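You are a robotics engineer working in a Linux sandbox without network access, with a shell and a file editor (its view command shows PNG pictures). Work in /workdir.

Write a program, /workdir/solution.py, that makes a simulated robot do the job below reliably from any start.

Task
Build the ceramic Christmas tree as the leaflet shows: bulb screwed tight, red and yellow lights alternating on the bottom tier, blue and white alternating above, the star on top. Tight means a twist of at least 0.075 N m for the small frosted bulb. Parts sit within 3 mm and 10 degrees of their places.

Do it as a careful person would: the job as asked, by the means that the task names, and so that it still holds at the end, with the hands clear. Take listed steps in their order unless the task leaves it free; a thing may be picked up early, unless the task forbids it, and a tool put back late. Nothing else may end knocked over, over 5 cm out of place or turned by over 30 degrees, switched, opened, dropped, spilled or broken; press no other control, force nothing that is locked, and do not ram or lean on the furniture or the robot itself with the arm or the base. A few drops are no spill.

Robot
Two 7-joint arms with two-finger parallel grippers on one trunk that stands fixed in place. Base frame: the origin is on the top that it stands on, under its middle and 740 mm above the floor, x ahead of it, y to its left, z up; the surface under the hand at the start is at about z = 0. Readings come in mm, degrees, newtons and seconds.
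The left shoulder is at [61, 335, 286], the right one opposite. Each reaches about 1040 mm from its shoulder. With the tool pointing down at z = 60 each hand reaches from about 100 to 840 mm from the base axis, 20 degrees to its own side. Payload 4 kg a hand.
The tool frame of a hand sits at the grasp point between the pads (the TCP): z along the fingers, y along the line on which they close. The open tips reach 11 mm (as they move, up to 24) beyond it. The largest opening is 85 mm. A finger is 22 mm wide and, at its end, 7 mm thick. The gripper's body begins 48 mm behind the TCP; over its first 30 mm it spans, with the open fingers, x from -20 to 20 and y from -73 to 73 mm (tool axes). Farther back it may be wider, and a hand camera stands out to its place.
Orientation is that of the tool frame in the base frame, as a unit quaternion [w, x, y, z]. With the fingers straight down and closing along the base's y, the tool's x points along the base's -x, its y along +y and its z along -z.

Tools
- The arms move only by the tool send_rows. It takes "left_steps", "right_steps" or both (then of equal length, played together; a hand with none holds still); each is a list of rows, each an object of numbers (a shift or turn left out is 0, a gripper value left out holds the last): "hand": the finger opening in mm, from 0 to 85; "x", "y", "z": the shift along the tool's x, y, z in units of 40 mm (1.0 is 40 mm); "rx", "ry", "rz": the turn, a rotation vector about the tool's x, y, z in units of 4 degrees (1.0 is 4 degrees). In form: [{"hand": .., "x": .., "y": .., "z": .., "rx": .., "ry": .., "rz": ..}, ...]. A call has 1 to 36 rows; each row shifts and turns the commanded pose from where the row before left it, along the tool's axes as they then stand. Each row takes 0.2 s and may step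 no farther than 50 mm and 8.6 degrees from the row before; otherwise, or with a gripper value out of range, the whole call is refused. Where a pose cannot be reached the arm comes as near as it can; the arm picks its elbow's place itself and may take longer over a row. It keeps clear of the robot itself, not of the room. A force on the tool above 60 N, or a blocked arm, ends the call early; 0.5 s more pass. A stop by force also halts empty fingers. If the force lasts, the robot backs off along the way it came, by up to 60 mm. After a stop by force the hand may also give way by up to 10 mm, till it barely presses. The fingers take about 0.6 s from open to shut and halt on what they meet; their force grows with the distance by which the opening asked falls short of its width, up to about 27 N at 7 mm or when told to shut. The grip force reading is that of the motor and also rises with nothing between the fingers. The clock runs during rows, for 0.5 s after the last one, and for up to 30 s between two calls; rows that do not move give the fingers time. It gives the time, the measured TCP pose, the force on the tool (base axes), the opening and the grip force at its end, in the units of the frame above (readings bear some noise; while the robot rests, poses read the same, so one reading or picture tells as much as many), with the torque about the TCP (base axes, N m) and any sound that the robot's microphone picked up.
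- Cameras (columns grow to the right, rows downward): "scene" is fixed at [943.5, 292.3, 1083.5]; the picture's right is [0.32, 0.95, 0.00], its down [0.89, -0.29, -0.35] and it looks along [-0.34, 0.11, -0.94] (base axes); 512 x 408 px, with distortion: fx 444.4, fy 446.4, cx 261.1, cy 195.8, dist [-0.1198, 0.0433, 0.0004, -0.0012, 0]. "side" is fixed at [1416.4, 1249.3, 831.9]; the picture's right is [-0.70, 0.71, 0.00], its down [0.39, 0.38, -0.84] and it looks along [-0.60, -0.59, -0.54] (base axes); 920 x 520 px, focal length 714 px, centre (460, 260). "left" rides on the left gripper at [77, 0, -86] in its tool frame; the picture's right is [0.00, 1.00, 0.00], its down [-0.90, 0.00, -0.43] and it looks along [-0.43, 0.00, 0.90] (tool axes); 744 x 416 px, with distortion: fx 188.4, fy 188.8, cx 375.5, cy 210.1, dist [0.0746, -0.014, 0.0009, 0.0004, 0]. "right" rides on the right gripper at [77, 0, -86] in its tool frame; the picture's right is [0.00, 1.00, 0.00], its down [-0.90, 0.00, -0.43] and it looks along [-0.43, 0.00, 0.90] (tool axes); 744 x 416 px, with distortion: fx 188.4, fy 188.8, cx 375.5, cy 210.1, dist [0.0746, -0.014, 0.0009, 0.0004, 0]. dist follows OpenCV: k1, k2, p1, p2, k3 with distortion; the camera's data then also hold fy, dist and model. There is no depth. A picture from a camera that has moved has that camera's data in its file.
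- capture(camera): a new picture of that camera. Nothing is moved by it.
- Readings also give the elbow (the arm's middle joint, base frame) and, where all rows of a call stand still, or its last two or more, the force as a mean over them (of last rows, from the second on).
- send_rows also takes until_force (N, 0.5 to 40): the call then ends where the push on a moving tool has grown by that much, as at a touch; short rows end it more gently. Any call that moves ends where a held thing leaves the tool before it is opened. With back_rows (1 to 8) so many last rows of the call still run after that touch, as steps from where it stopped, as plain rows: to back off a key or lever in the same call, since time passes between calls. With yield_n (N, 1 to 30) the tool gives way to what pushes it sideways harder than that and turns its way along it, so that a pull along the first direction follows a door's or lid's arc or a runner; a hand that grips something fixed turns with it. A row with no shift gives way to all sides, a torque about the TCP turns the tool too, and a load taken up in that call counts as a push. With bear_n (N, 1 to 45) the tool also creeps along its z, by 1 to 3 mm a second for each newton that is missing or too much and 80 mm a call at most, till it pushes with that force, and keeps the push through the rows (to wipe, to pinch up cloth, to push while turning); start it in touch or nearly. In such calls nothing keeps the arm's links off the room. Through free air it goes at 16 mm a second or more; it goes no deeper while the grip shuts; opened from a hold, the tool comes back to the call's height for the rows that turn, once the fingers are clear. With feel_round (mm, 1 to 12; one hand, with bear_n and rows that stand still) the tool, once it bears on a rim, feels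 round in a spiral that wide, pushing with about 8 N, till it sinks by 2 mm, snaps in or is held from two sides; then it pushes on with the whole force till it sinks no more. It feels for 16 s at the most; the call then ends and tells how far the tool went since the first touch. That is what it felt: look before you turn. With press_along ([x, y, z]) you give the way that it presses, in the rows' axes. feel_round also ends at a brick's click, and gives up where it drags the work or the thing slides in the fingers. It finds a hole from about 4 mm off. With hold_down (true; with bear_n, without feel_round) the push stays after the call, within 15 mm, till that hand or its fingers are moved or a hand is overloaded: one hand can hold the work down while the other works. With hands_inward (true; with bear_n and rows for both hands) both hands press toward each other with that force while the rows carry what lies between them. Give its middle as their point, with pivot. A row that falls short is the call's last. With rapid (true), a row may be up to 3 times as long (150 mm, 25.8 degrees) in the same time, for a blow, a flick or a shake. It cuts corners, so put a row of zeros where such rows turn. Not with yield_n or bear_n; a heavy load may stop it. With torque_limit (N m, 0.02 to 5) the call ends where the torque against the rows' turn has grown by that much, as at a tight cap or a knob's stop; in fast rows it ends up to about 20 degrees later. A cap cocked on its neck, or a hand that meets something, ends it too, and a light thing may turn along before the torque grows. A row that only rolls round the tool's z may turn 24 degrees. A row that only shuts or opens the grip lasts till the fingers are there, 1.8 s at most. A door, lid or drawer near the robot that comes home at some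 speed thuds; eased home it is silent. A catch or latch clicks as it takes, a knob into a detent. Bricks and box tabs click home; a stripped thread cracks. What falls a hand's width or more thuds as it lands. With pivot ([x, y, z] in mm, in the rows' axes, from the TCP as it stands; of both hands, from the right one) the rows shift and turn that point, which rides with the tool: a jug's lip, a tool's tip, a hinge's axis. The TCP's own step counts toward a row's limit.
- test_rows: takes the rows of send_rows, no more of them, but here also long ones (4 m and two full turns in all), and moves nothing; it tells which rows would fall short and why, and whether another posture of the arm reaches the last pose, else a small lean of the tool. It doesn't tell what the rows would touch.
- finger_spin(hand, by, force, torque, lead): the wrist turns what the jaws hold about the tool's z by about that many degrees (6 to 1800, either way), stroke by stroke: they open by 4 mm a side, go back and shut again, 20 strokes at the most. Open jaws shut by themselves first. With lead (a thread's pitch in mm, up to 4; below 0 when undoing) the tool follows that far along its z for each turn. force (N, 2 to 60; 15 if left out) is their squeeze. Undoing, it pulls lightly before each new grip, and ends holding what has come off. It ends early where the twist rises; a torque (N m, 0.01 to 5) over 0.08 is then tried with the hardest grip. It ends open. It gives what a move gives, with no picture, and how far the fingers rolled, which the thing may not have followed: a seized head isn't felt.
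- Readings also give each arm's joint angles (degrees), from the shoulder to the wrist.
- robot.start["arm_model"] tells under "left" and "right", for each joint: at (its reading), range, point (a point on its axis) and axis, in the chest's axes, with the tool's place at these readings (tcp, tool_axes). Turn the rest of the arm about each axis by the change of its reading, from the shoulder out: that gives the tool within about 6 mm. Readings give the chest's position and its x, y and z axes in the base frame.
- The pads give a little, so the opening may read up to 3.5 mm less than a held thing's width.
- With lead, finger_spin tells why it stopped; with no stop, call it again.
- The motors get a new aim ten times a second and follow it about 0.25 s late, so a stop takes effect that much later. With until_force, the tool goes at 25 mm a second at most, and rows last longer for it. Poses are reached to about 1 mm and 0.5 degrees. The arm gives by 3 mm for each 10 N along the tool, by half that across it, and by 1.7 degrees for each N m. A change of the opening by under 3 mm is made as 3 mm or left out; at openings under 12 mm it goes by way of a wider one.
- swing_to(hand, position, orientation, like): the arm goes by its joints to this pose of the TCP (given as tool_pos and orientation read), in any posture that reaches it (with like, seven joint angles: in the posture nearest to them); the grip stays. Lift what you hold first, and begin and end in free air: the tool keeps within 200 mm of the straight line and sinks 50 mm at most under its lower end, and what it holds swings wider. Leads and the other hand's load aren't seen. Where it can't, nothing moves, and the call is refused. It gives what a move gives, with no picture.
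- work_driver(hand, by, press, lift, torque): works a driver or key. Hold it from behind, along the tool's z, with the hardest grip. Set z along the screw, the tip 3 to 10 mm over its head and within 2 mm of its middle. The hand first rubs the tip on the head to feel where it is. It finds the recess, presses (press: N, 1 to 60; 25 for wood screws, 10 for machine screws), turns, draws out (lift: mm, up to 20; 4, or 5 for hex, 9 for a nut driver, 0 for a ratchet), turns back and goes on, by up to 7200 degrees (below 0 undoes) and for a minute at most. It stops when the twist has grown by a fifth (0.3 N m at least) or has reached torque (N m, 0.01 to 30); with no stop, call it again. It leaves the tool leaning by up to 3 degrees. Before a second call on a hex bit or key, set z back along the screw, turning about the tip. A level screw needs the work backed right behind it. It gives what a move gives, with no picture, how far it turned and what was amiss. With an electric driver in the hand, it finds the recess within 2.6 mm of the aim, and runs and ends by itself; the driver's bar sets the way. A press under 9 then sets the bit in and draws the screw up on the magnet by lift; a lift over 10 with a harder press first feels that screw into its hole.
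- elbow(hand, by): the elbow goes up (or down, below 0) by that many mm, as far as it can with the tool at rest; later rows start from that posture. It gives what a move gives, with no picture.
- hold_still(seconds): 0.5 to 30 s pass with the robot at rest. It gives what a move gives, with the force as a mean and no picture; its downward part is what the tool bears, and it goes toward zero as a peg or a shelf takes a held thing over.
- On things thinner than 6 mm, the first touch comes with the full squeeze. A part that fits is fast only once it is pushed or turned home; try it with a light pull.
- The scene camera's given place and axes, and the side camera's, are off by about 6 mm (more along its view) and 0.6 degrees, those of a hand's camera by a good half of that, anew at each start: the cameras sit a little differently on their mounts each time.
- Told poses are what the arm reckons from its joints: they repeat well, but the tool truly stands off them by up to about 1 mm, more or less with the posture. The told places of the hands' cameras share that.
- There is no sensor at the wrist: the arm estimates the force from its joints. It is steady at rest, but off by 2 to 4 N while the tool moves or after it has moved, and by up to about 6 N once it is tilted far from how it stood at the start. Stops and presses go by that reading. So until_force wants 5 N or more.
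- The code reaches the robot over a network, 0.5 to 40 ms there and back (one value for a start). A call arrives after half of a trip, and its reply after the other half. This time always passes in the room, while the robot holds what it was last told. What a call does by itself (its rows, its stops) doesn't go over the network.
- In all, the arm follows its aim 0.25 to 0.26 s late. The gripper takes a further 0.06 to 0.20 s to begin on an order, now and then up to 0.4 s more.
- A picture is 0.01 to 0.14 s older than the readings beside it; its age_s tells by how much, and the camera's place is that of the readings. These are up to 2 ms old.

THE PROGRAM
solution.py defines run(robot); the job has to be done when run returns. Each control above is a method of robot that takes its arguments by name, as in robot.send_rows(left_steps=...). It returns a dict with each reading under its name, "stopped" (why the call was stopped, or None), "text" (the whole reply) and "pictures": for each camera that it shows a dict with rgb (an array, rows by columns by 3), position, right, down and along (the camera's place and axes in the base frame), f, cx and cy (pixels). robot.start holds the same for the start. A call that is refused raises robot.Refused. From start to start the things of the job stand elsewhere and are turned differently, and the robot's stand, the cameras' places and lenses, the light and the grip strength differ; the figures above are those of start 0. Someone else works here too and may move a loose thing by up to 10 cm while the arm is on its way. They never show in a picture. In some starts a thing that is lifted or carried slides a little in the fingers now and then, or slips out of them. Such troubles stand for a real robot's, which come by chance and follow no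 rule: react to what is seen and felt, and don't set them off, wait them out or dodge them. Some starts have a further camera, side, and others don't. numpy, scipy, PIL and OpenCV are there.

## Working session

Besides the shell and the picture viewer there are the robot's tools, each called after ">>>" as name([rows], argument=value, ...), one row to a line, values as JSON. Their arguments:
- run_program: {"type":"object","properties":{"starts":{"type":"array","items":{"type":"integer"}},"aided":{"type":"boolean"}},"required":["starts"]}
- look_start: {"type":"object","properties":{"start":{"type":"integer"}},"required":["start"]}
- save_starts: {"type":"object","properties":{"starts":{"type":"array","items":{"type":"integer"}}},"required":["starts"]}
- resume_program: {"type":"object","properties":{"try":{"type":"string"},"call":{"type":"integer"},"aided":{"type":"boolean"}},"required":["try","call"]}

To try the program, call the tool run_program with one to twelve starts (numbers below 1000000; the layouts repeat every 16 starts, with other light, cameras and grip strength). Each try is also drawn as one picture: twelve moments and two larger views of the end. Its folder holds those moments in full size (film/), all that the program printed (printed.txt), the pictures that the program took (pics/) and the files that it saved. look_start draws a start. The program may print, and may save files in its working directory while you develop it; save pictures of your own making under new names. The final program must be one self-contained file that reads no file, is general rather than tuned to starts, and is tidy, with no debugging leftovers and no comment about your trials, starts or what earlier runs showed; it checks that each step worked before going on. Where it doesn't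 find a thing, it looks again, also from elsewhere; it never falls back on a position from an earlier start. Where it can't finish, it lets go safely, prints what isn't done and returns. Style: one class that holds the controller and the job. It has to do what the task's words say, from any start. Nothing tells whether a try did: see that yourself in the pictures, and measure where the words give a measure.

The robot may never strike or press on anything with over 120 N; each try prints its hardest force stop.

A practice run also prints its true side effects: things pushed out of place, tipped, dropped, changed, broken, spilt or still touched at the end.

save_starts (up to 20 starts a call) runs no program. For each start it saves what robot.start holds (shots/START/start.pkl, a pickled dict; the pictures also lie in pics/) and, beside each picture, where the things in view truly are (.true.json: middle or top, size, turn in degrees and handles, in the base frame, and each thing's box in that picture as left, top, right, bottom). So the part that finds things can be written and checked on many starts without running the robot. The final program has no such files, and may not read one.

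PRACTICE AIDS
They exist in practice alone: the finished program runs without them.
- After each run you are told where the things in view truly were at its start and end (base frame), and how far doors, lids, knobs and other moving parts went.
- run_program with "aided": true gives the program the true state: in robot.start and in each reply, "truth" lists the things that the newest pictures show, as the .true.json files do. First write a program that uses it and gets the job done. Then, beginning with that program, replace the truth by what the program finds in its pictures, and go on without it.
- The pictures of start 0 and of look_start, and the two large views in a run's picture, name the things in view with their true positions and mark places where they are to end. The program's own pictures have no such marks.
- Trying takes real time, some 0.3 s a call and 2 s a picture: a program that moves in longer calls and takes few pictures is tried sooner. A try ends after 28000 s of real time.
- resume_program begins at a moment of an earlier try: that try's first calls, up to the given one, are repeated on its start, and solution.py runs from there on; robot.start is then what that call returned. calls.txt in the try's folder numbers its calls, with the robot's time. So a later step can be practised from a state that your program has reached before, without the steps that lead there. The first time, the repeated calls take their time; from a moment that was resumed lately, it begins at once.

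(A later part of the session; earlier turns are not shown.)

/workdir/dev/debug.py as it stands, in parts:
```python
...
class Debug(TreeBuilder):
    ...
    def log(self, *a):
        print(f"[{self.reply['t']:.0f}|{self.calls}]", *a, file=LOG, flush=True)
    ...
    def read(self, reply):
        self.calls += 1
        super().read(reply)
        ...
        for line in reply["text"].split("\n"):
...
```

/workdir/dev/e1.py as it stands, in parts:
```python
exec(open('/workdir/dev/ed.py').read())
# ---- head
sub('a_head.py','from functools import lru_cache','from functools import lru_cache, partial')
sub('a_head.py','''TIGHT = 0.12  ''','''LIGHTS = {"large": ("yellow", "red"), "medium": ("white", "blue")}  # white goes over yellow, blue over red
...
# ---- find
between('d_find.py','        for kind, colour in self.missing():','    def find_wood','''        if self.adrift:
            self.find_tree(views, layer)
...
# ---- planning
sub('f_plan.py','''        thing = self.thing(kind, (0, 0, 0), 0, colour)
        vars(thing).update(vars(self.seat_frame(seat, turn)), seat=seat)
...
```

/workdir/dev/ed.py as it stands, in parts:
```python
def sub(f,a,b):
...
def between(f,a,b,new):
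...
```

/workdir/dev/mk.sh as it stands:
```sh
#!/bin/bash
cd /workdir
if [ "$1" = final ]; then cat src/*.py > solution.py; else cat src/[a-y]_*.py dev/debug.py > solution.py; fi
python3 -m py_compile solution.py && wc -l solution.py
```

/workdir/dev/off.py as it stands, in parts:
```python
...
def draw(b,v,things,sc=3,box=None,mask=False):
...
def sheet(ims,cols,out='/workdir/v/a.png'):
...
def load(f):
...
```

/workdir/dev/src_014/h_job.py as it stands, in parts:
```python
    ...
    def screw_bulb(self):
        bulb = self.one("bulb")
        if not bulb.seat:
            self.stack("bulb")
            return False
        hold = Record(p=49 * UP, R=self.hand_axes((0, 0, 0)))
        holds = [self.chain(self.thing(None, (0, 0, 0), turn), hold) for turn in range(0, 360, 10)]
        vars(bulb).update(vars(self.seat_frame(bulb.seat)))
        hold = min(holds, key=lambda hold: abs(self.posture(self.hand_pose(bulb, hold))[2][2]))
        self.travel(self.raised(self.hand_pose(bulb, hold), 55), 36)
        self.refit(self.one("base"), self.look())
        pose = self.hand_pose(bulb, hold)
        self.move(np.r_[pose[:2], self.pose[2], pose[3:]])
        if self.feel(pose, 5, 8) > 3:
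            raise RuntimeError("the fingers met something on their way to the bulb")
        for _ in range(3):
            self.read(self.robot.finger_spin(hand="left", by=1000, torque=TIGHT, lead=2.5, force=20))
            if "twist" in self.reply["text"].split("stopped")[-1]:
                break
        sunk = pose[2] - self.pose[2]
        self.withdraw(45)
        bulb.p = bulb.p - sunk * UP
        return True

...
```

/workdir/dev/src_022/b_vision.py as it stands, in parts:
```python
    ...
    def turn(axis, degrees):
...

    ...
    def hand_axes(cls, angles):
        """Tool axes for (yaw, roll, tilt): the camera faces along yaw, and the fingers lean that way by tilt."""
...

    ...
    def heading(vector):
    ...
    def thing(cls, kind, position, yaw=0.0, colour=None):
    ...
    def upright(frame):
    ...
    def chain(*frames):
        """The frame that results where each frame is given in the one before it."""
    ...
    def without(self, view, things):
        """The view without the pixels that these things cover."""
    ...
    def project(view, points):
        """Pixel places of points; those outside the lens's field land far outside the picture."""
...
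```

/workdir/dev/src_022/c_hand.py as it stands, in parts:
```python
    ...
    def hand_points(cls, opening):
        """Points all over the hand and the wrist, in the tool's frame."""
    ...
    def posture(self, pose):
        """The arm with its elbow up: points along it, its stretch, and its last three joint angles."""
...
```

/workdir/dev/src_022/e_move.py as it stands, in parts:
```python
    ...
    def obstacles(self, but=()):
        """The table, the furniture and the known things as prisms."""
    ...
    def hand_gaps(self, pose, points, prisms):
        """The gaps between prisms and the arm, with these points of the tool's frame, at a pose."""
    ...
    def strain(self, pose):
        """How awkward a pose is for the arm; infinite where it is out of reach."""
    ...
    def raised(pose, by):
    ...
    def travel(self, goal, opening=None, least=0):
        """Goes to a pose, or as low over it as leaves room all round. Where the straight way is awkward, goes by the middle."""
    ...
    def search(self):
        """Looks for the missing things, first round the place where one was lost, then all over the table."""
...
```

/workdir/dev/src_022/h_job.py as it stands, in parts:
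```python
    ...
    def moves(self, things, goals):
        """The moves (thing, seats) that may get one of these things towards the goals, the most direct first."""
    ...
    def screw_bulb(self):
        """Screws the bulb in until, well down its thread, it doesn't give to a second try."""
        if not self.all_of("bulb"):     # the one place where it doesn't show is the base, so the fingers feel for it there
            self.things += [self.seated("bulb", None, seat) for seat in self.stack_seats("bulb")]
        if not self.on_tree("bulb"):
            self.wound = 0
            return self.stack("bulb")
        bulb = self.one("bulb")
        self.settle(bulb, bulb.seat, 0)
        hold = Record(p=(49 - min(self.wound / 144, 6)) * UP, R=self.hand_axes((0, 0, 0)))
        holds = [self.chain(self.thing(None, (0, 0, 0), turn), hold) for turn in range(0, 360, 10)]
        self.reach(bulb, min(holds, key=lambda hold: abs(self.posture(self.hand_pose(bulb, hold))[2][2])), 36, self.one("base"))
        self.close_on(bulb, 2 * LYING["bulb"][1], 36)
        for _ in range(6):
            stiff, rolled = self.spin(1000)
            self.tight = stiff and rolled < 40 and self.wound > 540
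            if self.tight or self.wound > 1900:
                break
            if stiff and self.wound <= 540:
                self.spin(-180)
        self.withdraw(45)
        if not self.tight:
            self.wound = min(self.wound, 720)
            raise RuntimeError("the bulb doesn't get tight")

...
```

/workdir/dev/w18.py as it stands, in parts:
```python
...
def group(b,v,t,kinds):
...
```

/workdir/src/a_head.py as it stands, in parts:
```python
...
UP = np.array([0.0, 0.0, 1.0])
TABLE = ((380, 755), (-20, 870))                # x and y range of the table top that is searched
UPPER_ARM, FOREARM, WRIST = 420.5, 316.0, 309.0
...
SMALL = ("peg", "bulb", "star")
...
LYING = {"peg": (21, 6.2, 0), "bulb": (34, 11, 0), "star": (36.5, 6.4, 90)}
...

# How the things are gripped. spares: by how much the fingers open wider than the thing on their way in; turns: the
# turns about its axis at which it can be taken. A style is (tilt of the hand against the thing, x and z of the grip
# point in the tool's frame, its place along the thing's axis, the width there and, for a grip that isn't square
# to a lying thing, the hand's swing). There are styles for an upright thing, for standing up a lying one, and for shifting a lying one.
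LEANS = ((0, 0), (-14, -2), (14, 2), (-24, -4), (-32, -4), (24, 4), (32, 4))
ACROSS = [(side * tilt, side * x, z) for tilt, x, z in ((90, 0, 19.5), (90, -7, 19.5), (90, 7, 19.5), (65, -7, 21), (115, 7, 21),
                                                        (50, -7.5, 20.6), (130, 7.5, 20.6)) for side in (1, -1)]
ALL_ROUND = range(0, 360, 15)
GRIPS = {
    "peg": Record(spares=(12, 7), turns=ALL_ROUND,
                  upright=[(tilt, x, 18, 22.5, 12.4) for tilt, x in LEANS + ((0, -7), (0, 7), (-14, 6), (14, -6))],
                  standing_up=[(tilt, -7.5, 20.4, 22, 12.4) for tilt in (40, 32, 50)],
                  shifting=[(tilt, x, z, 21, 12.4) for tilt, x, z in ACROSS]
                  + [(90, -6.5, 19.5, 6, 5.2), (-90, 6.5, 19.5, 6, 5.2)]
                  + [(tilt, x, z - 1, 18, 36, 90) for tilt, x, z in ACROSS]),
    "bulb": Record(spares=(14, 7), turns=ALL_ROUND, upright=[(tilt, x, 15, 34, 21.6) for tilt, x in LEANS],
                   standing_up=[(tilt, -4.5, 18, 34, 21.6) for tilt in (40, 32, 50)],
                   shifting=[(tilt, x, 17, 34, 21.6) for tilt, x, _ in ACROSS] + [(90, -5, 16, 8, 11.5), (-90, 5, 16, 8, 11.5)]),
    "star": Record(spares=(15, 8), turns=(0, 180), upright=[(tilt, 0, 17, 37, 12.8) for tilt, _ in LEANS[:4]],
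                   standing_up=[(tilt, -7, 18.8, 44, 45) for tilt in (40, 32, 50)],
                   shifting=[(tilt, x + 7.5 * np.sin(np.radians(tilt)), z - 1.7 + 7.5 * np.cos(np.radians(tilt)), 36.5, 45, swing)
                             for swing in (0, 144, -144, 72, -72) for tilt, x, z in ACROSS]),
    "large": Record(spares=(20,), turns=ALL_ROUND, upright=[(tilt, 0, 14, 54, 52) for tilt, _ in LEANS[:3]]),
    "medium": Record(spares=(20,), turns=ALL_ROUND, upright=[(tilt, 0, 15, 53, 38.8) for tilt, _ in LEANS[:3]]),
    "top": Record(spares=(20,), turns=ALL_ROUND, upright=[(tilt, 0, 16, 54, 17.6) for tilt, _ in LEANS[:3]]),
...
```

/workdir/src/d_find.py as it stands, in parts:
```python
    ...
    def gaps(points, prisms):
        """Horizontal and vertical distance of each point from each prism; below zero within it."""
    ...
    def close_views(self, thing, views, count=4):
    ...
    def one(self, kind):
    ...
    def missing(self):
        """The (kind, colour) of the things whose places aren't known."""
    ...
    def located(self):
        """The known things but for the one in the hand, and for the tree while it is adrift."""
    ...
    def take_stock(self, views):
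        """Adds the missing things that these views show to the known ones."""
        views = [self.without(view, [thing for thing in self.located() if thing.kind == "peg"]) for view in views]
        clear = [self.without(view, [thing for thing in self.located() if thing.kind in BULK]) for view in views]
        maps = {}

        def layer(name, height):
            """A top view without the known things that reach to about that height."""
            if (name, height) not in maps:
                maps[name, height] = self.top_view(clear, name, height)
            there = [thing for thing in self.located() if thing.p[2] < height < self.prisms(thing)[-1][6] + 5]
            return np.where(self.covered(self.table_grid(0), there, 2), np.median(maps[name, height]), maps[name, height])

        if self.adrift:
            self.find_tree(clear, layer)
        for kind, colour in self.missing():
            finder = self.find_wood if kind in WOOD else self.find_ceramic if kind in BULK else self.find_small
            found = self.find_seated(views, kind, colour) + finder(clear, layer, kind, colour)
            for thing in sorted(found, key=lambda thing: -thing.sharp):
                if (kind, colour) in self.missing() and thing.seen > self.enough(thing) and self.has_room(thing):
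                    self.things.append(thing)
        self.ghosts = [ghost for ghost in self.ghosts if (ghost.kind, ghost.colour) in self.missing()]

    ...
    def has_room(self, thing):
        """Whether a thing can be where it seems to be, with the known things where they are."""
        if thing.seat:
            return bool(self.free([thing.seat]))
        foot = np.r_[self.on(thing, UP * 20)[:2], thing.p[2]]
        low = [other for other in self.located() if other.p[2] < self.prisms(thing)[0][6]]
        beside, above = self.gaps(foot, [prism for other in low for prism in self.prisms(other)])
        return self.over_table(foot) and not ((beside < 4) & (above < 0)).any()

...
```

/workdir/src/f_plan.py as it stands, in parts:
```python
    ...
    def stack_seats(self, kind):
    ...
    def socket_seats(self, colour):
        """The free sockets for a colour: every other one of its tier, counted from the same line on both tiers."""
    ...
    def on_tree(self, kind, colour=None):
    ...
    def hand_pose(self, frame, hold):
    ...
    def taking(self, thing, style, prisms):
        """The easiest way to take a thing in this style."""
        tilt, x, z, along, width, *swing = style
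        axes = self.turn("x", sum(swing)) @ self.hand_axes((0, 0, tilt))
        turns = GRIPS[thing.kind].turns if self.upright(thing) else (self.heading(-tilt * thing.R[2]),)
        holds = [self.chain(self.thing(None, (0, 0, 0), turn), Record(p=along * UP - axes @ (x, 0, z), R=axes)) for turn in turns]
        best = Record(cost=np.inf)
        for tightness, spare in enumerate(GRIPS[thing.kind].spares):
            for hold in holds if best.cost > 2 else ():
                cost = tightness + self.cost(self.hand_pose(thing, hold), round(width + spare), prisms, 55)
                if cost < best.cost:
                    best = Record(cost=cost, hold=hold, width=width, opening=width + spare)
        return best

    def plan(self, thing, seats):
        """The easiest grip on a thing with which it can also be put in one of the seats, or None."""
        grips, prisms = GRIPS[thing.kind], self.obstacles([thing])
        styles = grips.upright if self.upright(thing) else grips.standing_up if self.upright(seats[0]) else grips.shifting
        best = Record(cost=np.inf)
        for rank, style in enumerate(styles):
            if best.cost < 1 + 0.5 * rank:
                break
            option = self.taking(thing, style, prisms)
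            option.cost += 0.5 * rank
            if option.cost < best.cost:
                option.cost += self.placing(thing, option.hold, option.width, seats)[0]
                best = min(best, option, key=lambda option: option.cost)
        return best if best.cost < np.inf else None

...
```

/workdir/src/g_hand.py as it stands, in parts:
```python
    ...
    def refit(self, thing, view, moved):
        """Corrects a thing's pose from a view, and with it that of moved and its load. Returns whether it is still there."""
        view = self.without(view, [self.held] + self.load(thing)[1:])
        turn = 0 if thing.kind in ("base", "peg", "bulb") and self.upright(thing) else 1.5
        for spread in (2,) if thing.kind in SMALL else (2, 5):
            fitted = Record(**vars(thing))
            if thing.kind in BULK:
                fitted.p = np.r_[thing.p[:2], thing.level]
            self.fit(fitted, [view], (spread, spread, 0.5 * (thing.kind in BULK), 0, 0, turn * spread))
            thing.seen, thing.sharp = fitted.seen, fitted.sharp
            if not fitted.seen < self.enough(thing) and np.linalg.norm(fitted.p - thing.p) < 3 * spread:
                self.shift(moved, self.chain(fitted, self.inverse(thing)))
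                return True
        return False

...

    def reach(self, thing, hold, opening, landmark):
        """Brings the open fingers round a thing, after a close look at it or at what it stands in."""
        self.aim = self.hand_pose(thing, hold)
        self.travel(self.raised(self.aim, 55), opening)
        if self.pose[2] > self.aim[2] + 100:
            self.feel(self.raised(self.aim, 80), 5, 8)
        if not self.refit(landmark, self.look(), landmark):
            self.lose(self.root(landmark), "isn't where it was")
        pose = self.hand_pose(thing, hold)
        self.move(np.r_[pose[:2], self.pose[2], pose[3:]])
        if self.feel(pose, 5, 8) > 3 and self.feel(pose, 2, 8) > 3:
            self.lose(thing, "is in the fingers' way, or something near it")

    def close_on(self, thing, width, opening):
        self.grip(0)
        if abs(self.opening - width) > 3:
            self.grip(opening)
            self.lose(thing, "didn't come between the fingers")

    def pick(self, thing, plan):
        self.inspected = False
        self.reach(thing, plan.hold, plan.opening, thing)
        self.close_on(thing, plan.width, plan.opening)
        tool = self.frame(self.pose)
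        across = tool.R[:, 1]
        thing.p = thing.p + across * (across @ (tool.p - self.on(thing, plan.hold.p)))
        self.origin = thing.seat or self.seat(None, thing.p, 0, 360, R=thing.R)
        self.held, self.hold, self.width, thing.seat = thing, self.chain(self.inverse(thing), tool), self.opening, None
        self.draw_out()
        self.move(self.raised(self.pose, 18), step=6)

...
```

```bash
cd /workdir; export OMP_NUM_THREADS=1; cat > dev/t13.py <<'E'
exec(open('/workdir/dev/off.py').read())
import re
def after(run,what,k=0):
    """views of the k-th STOCK after the last DROP of what"""
    lines=open(f'/workdir/runs/{run}/log.txt').read().split('\n')
    i=max(j for j,l in enumerate(lines) if re.search('DROP .*'+what,l))
    st=[l for l in lines[i:] if 'STOCK' in l][k]; call=int(re.match(r'\[\d+\|(\d+)',st).group(1)); n=int(st.split('STOCK ')[1].split()[0])
    L=[load(f) for f in sorted(glob.glob(f'/workdir/runs/{run}/v*.pkl'))]
    L=[x for x in L if x[1].call<=call][-n:]
    return L[0][0],[v for _,v in L]
def why(b,t,styles):
    prisms=b.obstacles([t]); out=[]
    for st in styles:
        tilt,x,z,along,width,*sw=st; axes=b.turn('x',sum(sw))@b.hand_axes((0,0,tilt)); hold=b.chain(b.thing(None,(0,0,0),b.heading(-tilt*t.R[2])),Record(p=along*UP-axes@(x,0,z),R=axes))
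        pose=b.hand_pose(t,hold); be,ab=b.hand_gaps(pose,b.hand_points(round(width+7)),prisms); room=np.maximum(be-1.5,2.5*ab)
        out.append((room.min(),np.round(st),pose.round(),round(b.strain(pose),1),prisms[b.gaps(pose[:3], prisms)[0] < 320][room.min(0).argmin()].round()))
    for o in sorted(out,key=lambda o:-o[0])[:6]: print('  ',*o)
if __name__=='__main__':
  for a in sys.argv[1:]:
    run,what,k=a.split(':'); b,V=after(run,what,int(k)); m=b.missing(); n=len(b.things); b.take_stock(V); print(a,m,b.missing())
    for t in b.things[n:]:
        print(t.kind,t.p,t.R[:,2],round(t.seen,2),[(o.kind,o.p.round()) for o in b.things if o.kind in ('base','block','tray')])
        goals=b.socket_seats(t.colour) if t.colour else b.stack_seats(t.kind)
        plans=((t,seats,b.plan(t,seats)) for t,seats in b.moves([t],goals) if seats)
        t2,seats,plan=next((e for e in plans if e[2]),(None,)*3)
        print('  plan',plan and (t2 is t,round(plan.cost,1),b.hand_pose(t,plan.hold).round(),seats[0].host and seats[0].host.kind))
        if not plan and not b.upright(t): why(b,t,GRIPS[t.kind].shifting)
E
cat > /tmp/e.py <<'E'
exec(open('/workdir/dev/ed.py').read())
sub('d_find.py','if thing.kind == "peg"]) for view in views]','if thing.kind in ("peg", "star")]) for view in views]')
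sub('d_find.py','''        low = [other for other in self.located() if other.p[2] < self.prisms(thing)[0][6]]
''','''        low = [other for other in self.located()
               if other.p[2] < self.prisms(thing)[0][6] and (thing.kind in SMALL or other.kind not in SMALL)]
''')
sub('d_find.py','''with the known things where they are."""''','''for the known things; a large one may have shoved small ones aside."""''')
sub('a_head.py','TABLE = ((380, 755)','TABLE = ((370, 755)')
E
python3 /tmp/e.py; python3 dev/t13.py 023_start53:medium:1 023_start56:peg:0 023_start57:peg:0 023_start57:peg:2 023_start59:peg:0 023_start59:peg:3 023_start60:bulb:1 023_start58:medium:0
```

```text
023_start53:medium:1 [('medium', None)] [('medium', None)]
023_start56:peg:0 [('peg', 'blue')] []
peg [631.09 483.82   6.2 ] [0.37 0.93 0.  ] 1.0 [('tray', array([641., 679.,   0.])), ('block', array([546., 683.,   0.])), ('base', array([569., 442.,   0.]))]
  plan None
   -11.22638067584515 [-90.  -7.  20.  21.  12.] [ 641.  510.   26. -112.    0.   -0.] 0.0 [569. 442.   0.   0.   0.  81.  46.]
   -12.584091442671678 [-65.   7.  21.  21.  12.] [ 640.  506.   28. -112.    0.   25.] 1.5 [569. 442.   0.   0.   0.  81.  46.]
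   -12.58409144267172 [65. -7. 21. 21. 12.] [640. 506.  28.  68.   0. -25.] 2.4 [569. 442.   0.   0.   0.  81.  46.]
   -18.049548765891345 [-90.   0.  20.  21.  12.] [ 639.  503.   26. -112.    0.   -0.] 0.0 [569. 442.   0.   0.   0.  81.  46.]
   -20.8303154422022 [-90.   7.  20.  21.  12.] [ 636.  497.   26. -112.    0.   -0.] 0.0 [569. 442.   0.   0.   0.  77.  54.]
   -21.95325272868505 [90.  0. 20. 21. 12.] [639. 503.  26.  68.   0.  -0.] 0.1 [569. 442.   0.   0.   0.  38. 113.]
023_start57:peg:0 [('peg', 'yellow')] [('peg', 'yellow')]
023_start57:peg:2 [('peg', 'yellow')] []
peg [684.66 549.14  -4.28] [-0.73  0.37  0.57] 0.94 [('tray', array([639., 680.,   0.])), ('block', array([505., 682.,   0.])), ('base', array([665., 485.,   0.]))]
  plan None
   -34.74696472817568 [-115   -7   20   18   36   90] [683. 552.  23.  63.  35. -25.] inf [600. 400.   0. 900. 900.   0.   0.]
   -34.7469647281757 [65 -7 20 18 36 90] [683. 552.  23.  63.  35. -25.] inf [600. 400.   0. 900. 900.   0.   0.]
   -35.76842198528023 [50. -8. 20. 18. 36. 90.] [685. 557.  22.  63.  35. -40.] inf [600. 400.   0. 900. 900.   0.   0.]
   -35.76842198528023 [-130.   -8.   20.   18.   36.   90.] [685. 557.  22.  63.  35. -40.] inf [600. 400.   0. 900. 900.   0.   0.]
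   -35.91990459400127 [-90.   7.  18.  18.  36.  90.] [684. 557.  21.  63.  35.   0.] inf [600. 400.   0. 900. 900.   0.   0.]
   -35.91990459400128 [90.  0. 18. 18. 36. 90.] [681. 551.  21.  63.  35.  -0.] inf [600. 400.   0. 900. 900.   0.   0.]
023_start59:peg:0 [('peg', 'yellow')] []
peg [393.99 555.89   6.2 ] [-0.79 -0.62  0.  ] 1.0 [('tray', array([666., 679.,   0.])), ('block', array([527., 693.,   0.])), ('base', array([494., 478.,   0.]))]
  plan (False, np.float64(0.2), array([362., 531.,   6.,  38.,  45.,  90.]), 'tray')
023_start59:peg:3 [('peg', 'yellow')] []
peg [393.5  556.03   6.2 ] [-0.79 -0.61  0.  ] 1.0 [('tray', array([666., 679.,   0.])), ('block', array([527., 693.,   0.])), ('base', array([494., 478.,   0.]))]
  plan (False, np.float64(0.8), array([362., 531.,   6., 128., -90.,  -0.]), 'tray')
023_start60:bulb:1 [('bulb', None)] []
bulb [408.39 620.98  11.  ] [-0.35 -0.94  0.  ] 1.0 [('tray', array([640., 680.,   0.])), ('block', array([534., 700.,   0.])), ('base', array([519., 465.,   0.]))]
  plan None
   -13.930764591376601 [90. -5. 16.  8. 12.] [ 407.  618.   27. -110.    0.   -0.] 0.0 [175. 662.   0. 175. 238.   0. 270.]
   -15.740519730292249 [-130.   -8.   17.   34.   22.] [398. 594.  29.  70.   0. -40.] inf [175. 662.   0. 175. 238.   0. 270.]
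   -15.740519730292306 [130.   8.  17.  34.  22.] [ 398.  594.   29. -110.    0.   40.] 0.0 [175. 662.   0. 175. 238.   0. 270.]
   -18.87287368464655 [-90.   5.  16.   8.  12.] [407. 618.  27.  70.   0.   0.] 1.5 [175. 662.   0. 175. 238.   0. 270.]
   -21.853577308615343 [115.   7.  17.  34.  22.] [ 397.  590.   29. -110.    0.   25.] 0.0 [175. 662.   0. 175. 238.   0. 270.]
   -21.853577308615343 [-115.   -7.   17.   34.   22.] [397. 590.  29.  70.   0. -25.] inf [175. 662.   0. 175. 238.   0. 270.]
023_start58:medium:0 [('medium', None)] [('medium', None)]/workdir/dev/t13.py:26: UserWarning: Gimbal lock detected. Setting third angle to zero since it is not possible to uniquely determine all angles.
  print('  plan',plan and (t2 is t,round(plan.cost,1),b.hand_pose(t,plan.hold).round(),seats[0].host and seats[0].host.kind))
```

```bash
cd /workdir; export OMP_NUM_THREADS=1; cat > /tmp/x.py <<'E'
import sys; sys.argv=sys.argv[:1]
exec(open('/workdir/dev/t13.py').read())
ims=[]
for run,k,c in (('023_start53',1,(465,700,20)),('023_start58',1,(492,355,50))):
    b,V=after(run,'medium',k)
    print([(t['centre'],t['tilt']) for v in V for t in v.truth if 'medium' in t['name']][:1])
    o=b.ceramic_places
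    def spy(*a): r=o(*a); print(np.round(r)); return r
    b.ceramic_places=spy
    b.take_stock(V)
    t=b.thing('medium',c)
    for v in b.close_views(t,V)[:2]:
        u,w=b.project(v,t.p).round().astype(int); u=np.clip(u,110,744-110);w=np.clip(w,110,416-110)
        ims.append(draw(b,v,[],2,(u-110,w-110,u+110,w+110)))
sheet(ims,4)
E
python3 /tmp/x.py
```

```text
[([465.0, 700.0, 33.0], 131)]
[[451. 704.   0.]]
[([492.0, 355.0, 63.0], 62)]
[[490. 356.   0.]]
```

View /workdir/v/a.png

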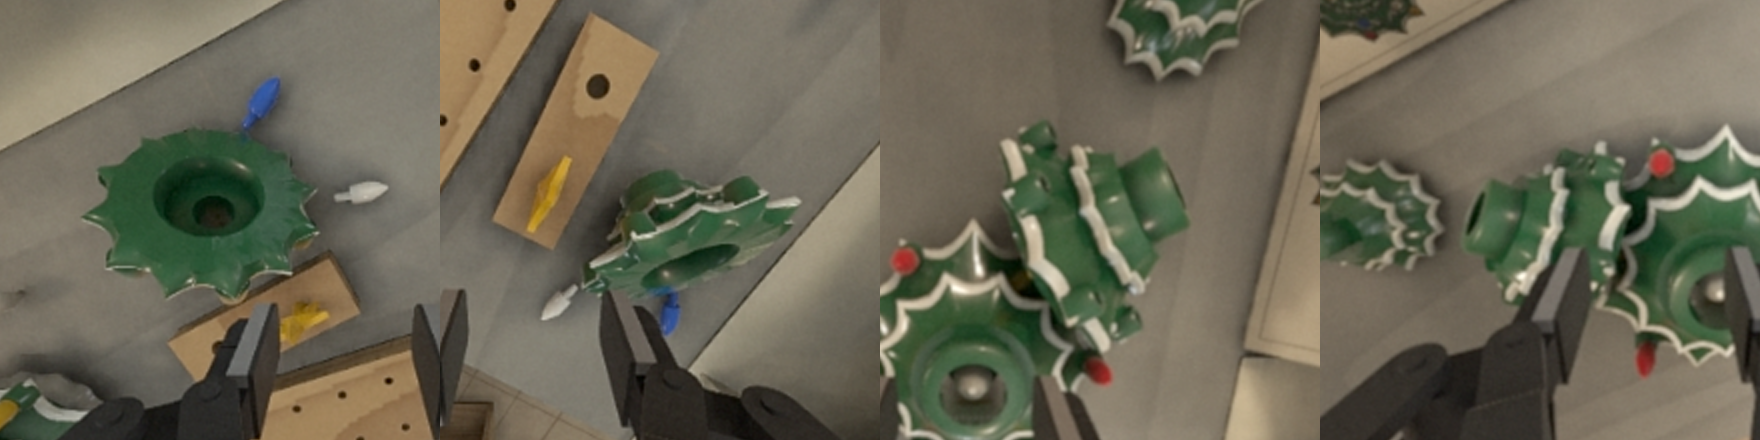

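```bash
cd /workdir; export OMP_NUM_THREADS=1; cat > /tmp/e.py <<'E'
exec(open('/workdir/dev/ed.py').read())
between('a_head.py','# How the things are gripped.','    "large": Record(spares','''# How the things are gripped. spares: by how much the fingers open wider than the thing on their way in; turns: the
# turns about its axis at which it can be taken. A style is (tilt of the hand against the thing, x and z of the grip
# point in the tool's frame, its place along the thing's axis, the width there and, for a slanted grip, the hand's
# swing). There are styles for an upright thing, for standing up a lying one, and for shifting a lying one; slanted
# grips shift it too, but it may turn in the fingers.
LEANS = ((0, 0), (-14, -2), (14, 2), (-24, -4), (-32, -4), (24, 4), (32, 4))
ACROSS = [(side * tilt, side * x, z) for tilt, x, z in ((90, 0, 19.5), (90, -7, 19.5), (90, 7, 19.5), (65, -7, 21), (115, 7, 21),
                                                        (50, -7.5, 20.6), (130, 7.5, 20.6)) for side in (1, -1)]
SLANTED = {kind: [(tilt, x, z - 1, length / 2, width + (length - width) * abs(np.sin(np.radians(swing))), swing)
                  for swing in (90, 30, -30, 60, -60) for tilt, x, z in ACROSS]
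           for kind, length, width in (("peg", 36, 12.4), ("bulb", 54.5, 22), ("star", 60.5, 48))}
ALL_ROUND = range(0, 360, 15)
GRIPS = {
    "peg": Record(spares=(12, 7), turns=ALL_ROUND,
                  upright=[(tilt, x, 18, 22.5, 12.4) for tilt, x in LEANS + ((0, -7), (0, 7), (-14, 6), (14, -6))],
                  standing_up=[(tilt, -7.5, 20.4, 22, 12.4) for tilt in (40, 32, 50)],
                  shifting=[(tilt, x, z, 21, 12.4) for tilt, x, z in ACROSS] + [(90, -6.5, 19.5, 6, 5.2), (-90, 6.5, 19.5, 6, 5.2)]),
    "bulb": Record(spares=(14, 7), turns=ALL_ROUND, upright=[(tilt, x, 15, 34, 21.6) for tilt, x in LEANS],
                   standing_up=[(tilt, -4.5, 18, 34, 21.6) for tilt in (40, 32, 50)],
                   shifting=[(tilt, x, 17, 34, 21.6) for tilt, x, _ in ACROSS] + [(90, -5, 16, 8, 11.5), (-90, 5, 16, 8, 11.5)]),
    "star": Record(spares=(15, 8), turns=(0, 180), upright=[(tilt, 0, 17, 37, 12.8) for tilt, _ in LEANS[:4]],
                   standing_up=[(tilt, -7, 18.8, 44, 45) for tilt in (40, 32, 50)],
                   shifting=[(tilt, x, z - 1.7, 44, 45) for tilt, x, z in ACROSS]),
''')
sub('f_plan.py','''        styles = grips.upright if self.upright(thing) else grips.standing_up if self.upright(seats[0]) else grips.shifting
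''','''        if self.upright(thing):
            styles = grips.upright
        else:
            styles = grips.standing_up if self.upright(seats[0]) else grips.shifting + SLANTED[thing.kind]
''')
sub('f_plan.py','hold=hold, width=width, opening=width + spare)','hold=hold, width=width, least=8 if swing else width, opening=width + spare)')
sub('g_hand.py','''    def close_on(self, thing, width, opening):
        self.grip(0)
        if abs(self.opening - width) > 3:
            self.grip(opening)
''','''    def close_on(self, thing, grip):
        self.grip(0)
        if not grip.least - 3 < self.opening < grip.width + 3:
            self.grip(grip.opening)
''')
sub('g_hand.py','self.close_on(thing, plan.width, plan.opening)','self.close_on(thing, plan)')
sub('g_hand.py','''    def reach(self, thing, hold, opening, landmark):''','''    def reach(self, thing, grip, landmark):''')
sub('g_hand.py','''        self.aim = self.hand_pose(thing, hold)
        self.travel(self.raised(self.aim, 55), opening)''','''        self.aim = self.hand_pose(thing, grip.hold)
        self.travel(self.raised(self.aim, 55), grip.opening)''')
sub('g_hand.py','''        pose = self.hand_pose(thing, hold)
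        self.move''','''        pose = self.hand_pose(thing, grip.hold)
        self.move''')
sub('g_hand.py','self.reach(thing, plan.hold, plan.opening, thing)','self.reach(thing, plan, thing)')
sub('h_job.py','''        self.reach(bulb, min(holds, key=lambda hold: abs(self.posture(self.hand_pose(bulb, hold))[2][2])), 36, self.one("base"))
        self.close_on(bulb, 2 * LYING["bulb"][1], 36)
''','''        hold = min(holds, key=lambda hold: abs(self.posture(self.hand_pose(bulb, hold))[2][2]))
        grip = Record(hold=hold, least=22, width=22, opening=36)
        self.reach(bulb, grip, self.one("base"))
        self.close_on(bulb, grip)
''')
sub('g_hand.py','''        view = self.without(view, [self.held] + self.load(thing)[1:])
''','''        over = self.on_tree("large") if thing.kind in SMALL and not thing.seat else []
        view = self.without(view, [self.held] + self.load(thing)[1:] + over)
''')
E
python3 /tmp/e.py; sed -i 's/GRIPS\[t.kind\].shifting)/GRIPS[t.kind].shifting+SLANTED[t.kind])/' dev/t13.py; python3 dev/t13.py 023_start56:peg:0 023_start59:peg:3 023_start60:bulb:1 022_start46:star:0 022_start48:star:0 2>&1 | grep -v Warn; python3 dev/t9.py 0 1 2 3 4 5
```

```text
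  print('  plan',plan and (t2 is t,round(plan.cost,1),b.hand_pose(t,plan.hold).round(),seats[0].host and seats[0].host.kind))
023_start56:peg:0 [('peg', 'blue')] []
peg [631.09 483.82   6.2 ] [0.37 0.93 0.  ] 1.0 [('tray', array([641., 679.,   0.])), ('block', array([546., 683.,   0.])), ('base', array([569., 442.,   0.]))]
  plan None
   -5.552672400994878 [-90.  -7.  18.  18.  24. -30.] [ 643.  505.   25. -142.    0.   -0.] 0.0 [613. 469.   0.   0.   0.   6. 125.]
   -11.22638067584515 [-90.  -7.  20.  21.  12.] [ 641.  510.   26. -112.    0.   -0.] 0.0 [569. 442.   0.   0.   0.  81.  46.]
   -11.578838642509893 [-90.   0.  18.  18.  24. -30.] [ 638.  501.   25. -142.    0.   -0.] 0.0 [569. 442.   0.   0.   0.  81.  46.]
   -12.584091442671678 [-65.   7.  21.  21.  12.] [ 640.  506.   28. -112.    0.   25.] 1.5 [569. 442.   0.   0.   0.  81.  46.]
   -12.58409144267172 [65. -7. 21. 21. 12.] [640. 506.  28.  68.   0. -25.] 2.4 [569. 442.   0.   0.   0.  81.  46.]
   -18.02403757712699 [90.  7. 18. 18. 33. 60.] [645. 502.  25.   8.   0.  -0.] 2.0 [569. 442.   0.   0.   0.  81.  46.]
023_start59:peg:3 [('peg', 'yellow')] []
peg [393.5  556.03   6.2 ] [-0.79 -0.61  0.  ] 1.0 [('tray', array([666., 679.,   0.])), ('block', array([527., 693.,   0.])), ('base', array([494., 478.,   0.]))]
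  plan (False, np.float64(0.8), array([362., 531.,   6., 128., -90.,  -0.]), 'tray')
023_start60:bulb:1 [('bulb', None)] []
bulb [408.39 620.98  11.  ] [-0.35 -0.94  0.  ] 1.0 [('tray', array([640., 680.,   0.])), ('block', array([534., 700.,   0.])), ('base', array([519., 465.,   0.]))]
  plan (True, np.float64(12.5), array([401., 595.,  32., 160.,   0.,  25.]), None)
022_start46:star:0 [('star', None)] []
star [502.97 586.15   7.53] [-0.88 -0.47 -0.03] 0.96 [('tray', array([642., 687.,   0.])), ('block', array([548., 658.,   0.])), ('base', array([479., 449.,   0.]))]
  plan (True, np.float64(34.2), array([476., 574.,  28.,  88.,  -2., -24.]), None)
022_start48:star:0 [('star', None)] []
star [607.69 513.94   6.87] [-0.87  0.5  -0.01] 0.97 [('tray', array([640., 680.,   0.])), ('block', array([547., 670.,   0.])), ('base', array([531., 460.,  -0.]))]
  plan None
   -9.380304993270329 [65. -7. 20. 30. 60. 90.] [582. 531.  28.  60.  -1. -25.] 1.7 [531. 461.   0.   0.   0.  81.  46.]
   -9.380304993270329 [-115.   -7.   20.   30.   60.   90.] [582. 531.  28.  60.  -1. -25.] 1.7 [531. 461.   0.   0.   0.  81.  46.]
   -13.885737094631466 [ 90.  -7.  18.  30.  59. -60.] [ 587.  533.   25. -150.    1.   -0.] 0.0 [531. 461.   0.   0.   0.  77.  54.]
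   -20.313256182861352 [-115.   -7.   20.   30.   59.   60.] [583. 530.  28.  30.  -1. -25.] inf [531. 461.   0.   0.   0.  81.  46.]
   -20.313256182861352 [115.   7.  20.  30.  59. -60.] [ 583.  530.   28. -150.    1.   25.] 1.0 [531. 461.   0.   0.   0.  81.  46.]
   -20.882390261301758 [ 90.   0.  18.  30.  59. -60.] [ 581.  529.   25. -150.    1.   -0.] 0.0 [531. 461.   0.   0.   0.  77.  54.]
Counter({'lay12.4': 40, 'lay36.0': 9, 'lay5.2': 4, 'lay32.83819952931275': 4, 'lay24.2': 3, 'large': 2, 'other': 1})
```

```bash
cd /workdir; export OMP_NUM_THREADS=1; sed -i 's/^DROPS = lambda dice: .*/DROPS = lambda dice: []/' dev/debug.py; dev/mk.sh final; awk 'length>130{print FILENAME": "FNR": "length}' src/*.py; python3 - <<'E'
import re,ast
s=open('/workdir/solution.py').read()
t=ast.parse(s)
names=[n.name for c in t.body if isinstance(c,ast.ClassDef) for n in c.body if isinstance(n,ast.FunctionDef)]
names+=[x.id for n in t.body if isinstance(n,ast.Assign) for tg in n.targets for x in ast.walk(tg) if isinstance(x,ast.Name)]
names+=re.findall(r'self\.(\w+) = ',s)
print([n for n in set(names) if len(re.findall(r'\b'+n+r'\b',s))<2])
for f in ast.walk(t):
    if isinstance(f,ast.FunctionDef):
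        st={x.id for x in ast.walk(f) if isinstance(x,ast.Name) and isinstance(x.ctx,ast.Store)}|{a.arg for a in f.args.args}
        ld={x.id for x in ast.walk(f) if isinstance(x,ast.Name) and isinstance(x.ctx,ast.Load)}
        u=st-ld-{'_'}
        if u: print(f.name,u)
E
dev/mk.sh; python3 dev/t2.py 3 14
```

```text
1460 solution.py
src/a_head.py: 84: 133
src/a_head.py: 113: 141
src/d_find.py: 72: 131
src/d_find.py: 102: 134
src/d_find.py: 123: 131
src/d_find.py: 172: 131
src/d_find.py: 210: 134
src/d_find.py: 245: 135
src/d_find.py: 247: 135
src/e_move.py: 7: 132
src/e_move.py: 54: 141
src/e_move.py: 185: 133
src/g_hand.py: 113: 144
['__init__']
find_wood {'colour'}
find_ceramic {'colour'}
1594 solution.py
3 True t [ 1.8 24.6] [] lar 0.77 (-1.7,-0.9,-0.5) | med 0.82 (-0.4,-0.6,-0.6) | rL 1.00
14 True t [ 1.9 28. ] [] lar 0.78 (-0.2,0.2,-0.1) | med 0.81 (-1.1,0.5,-0.2) | bL 1.00 | wL 1.00
```

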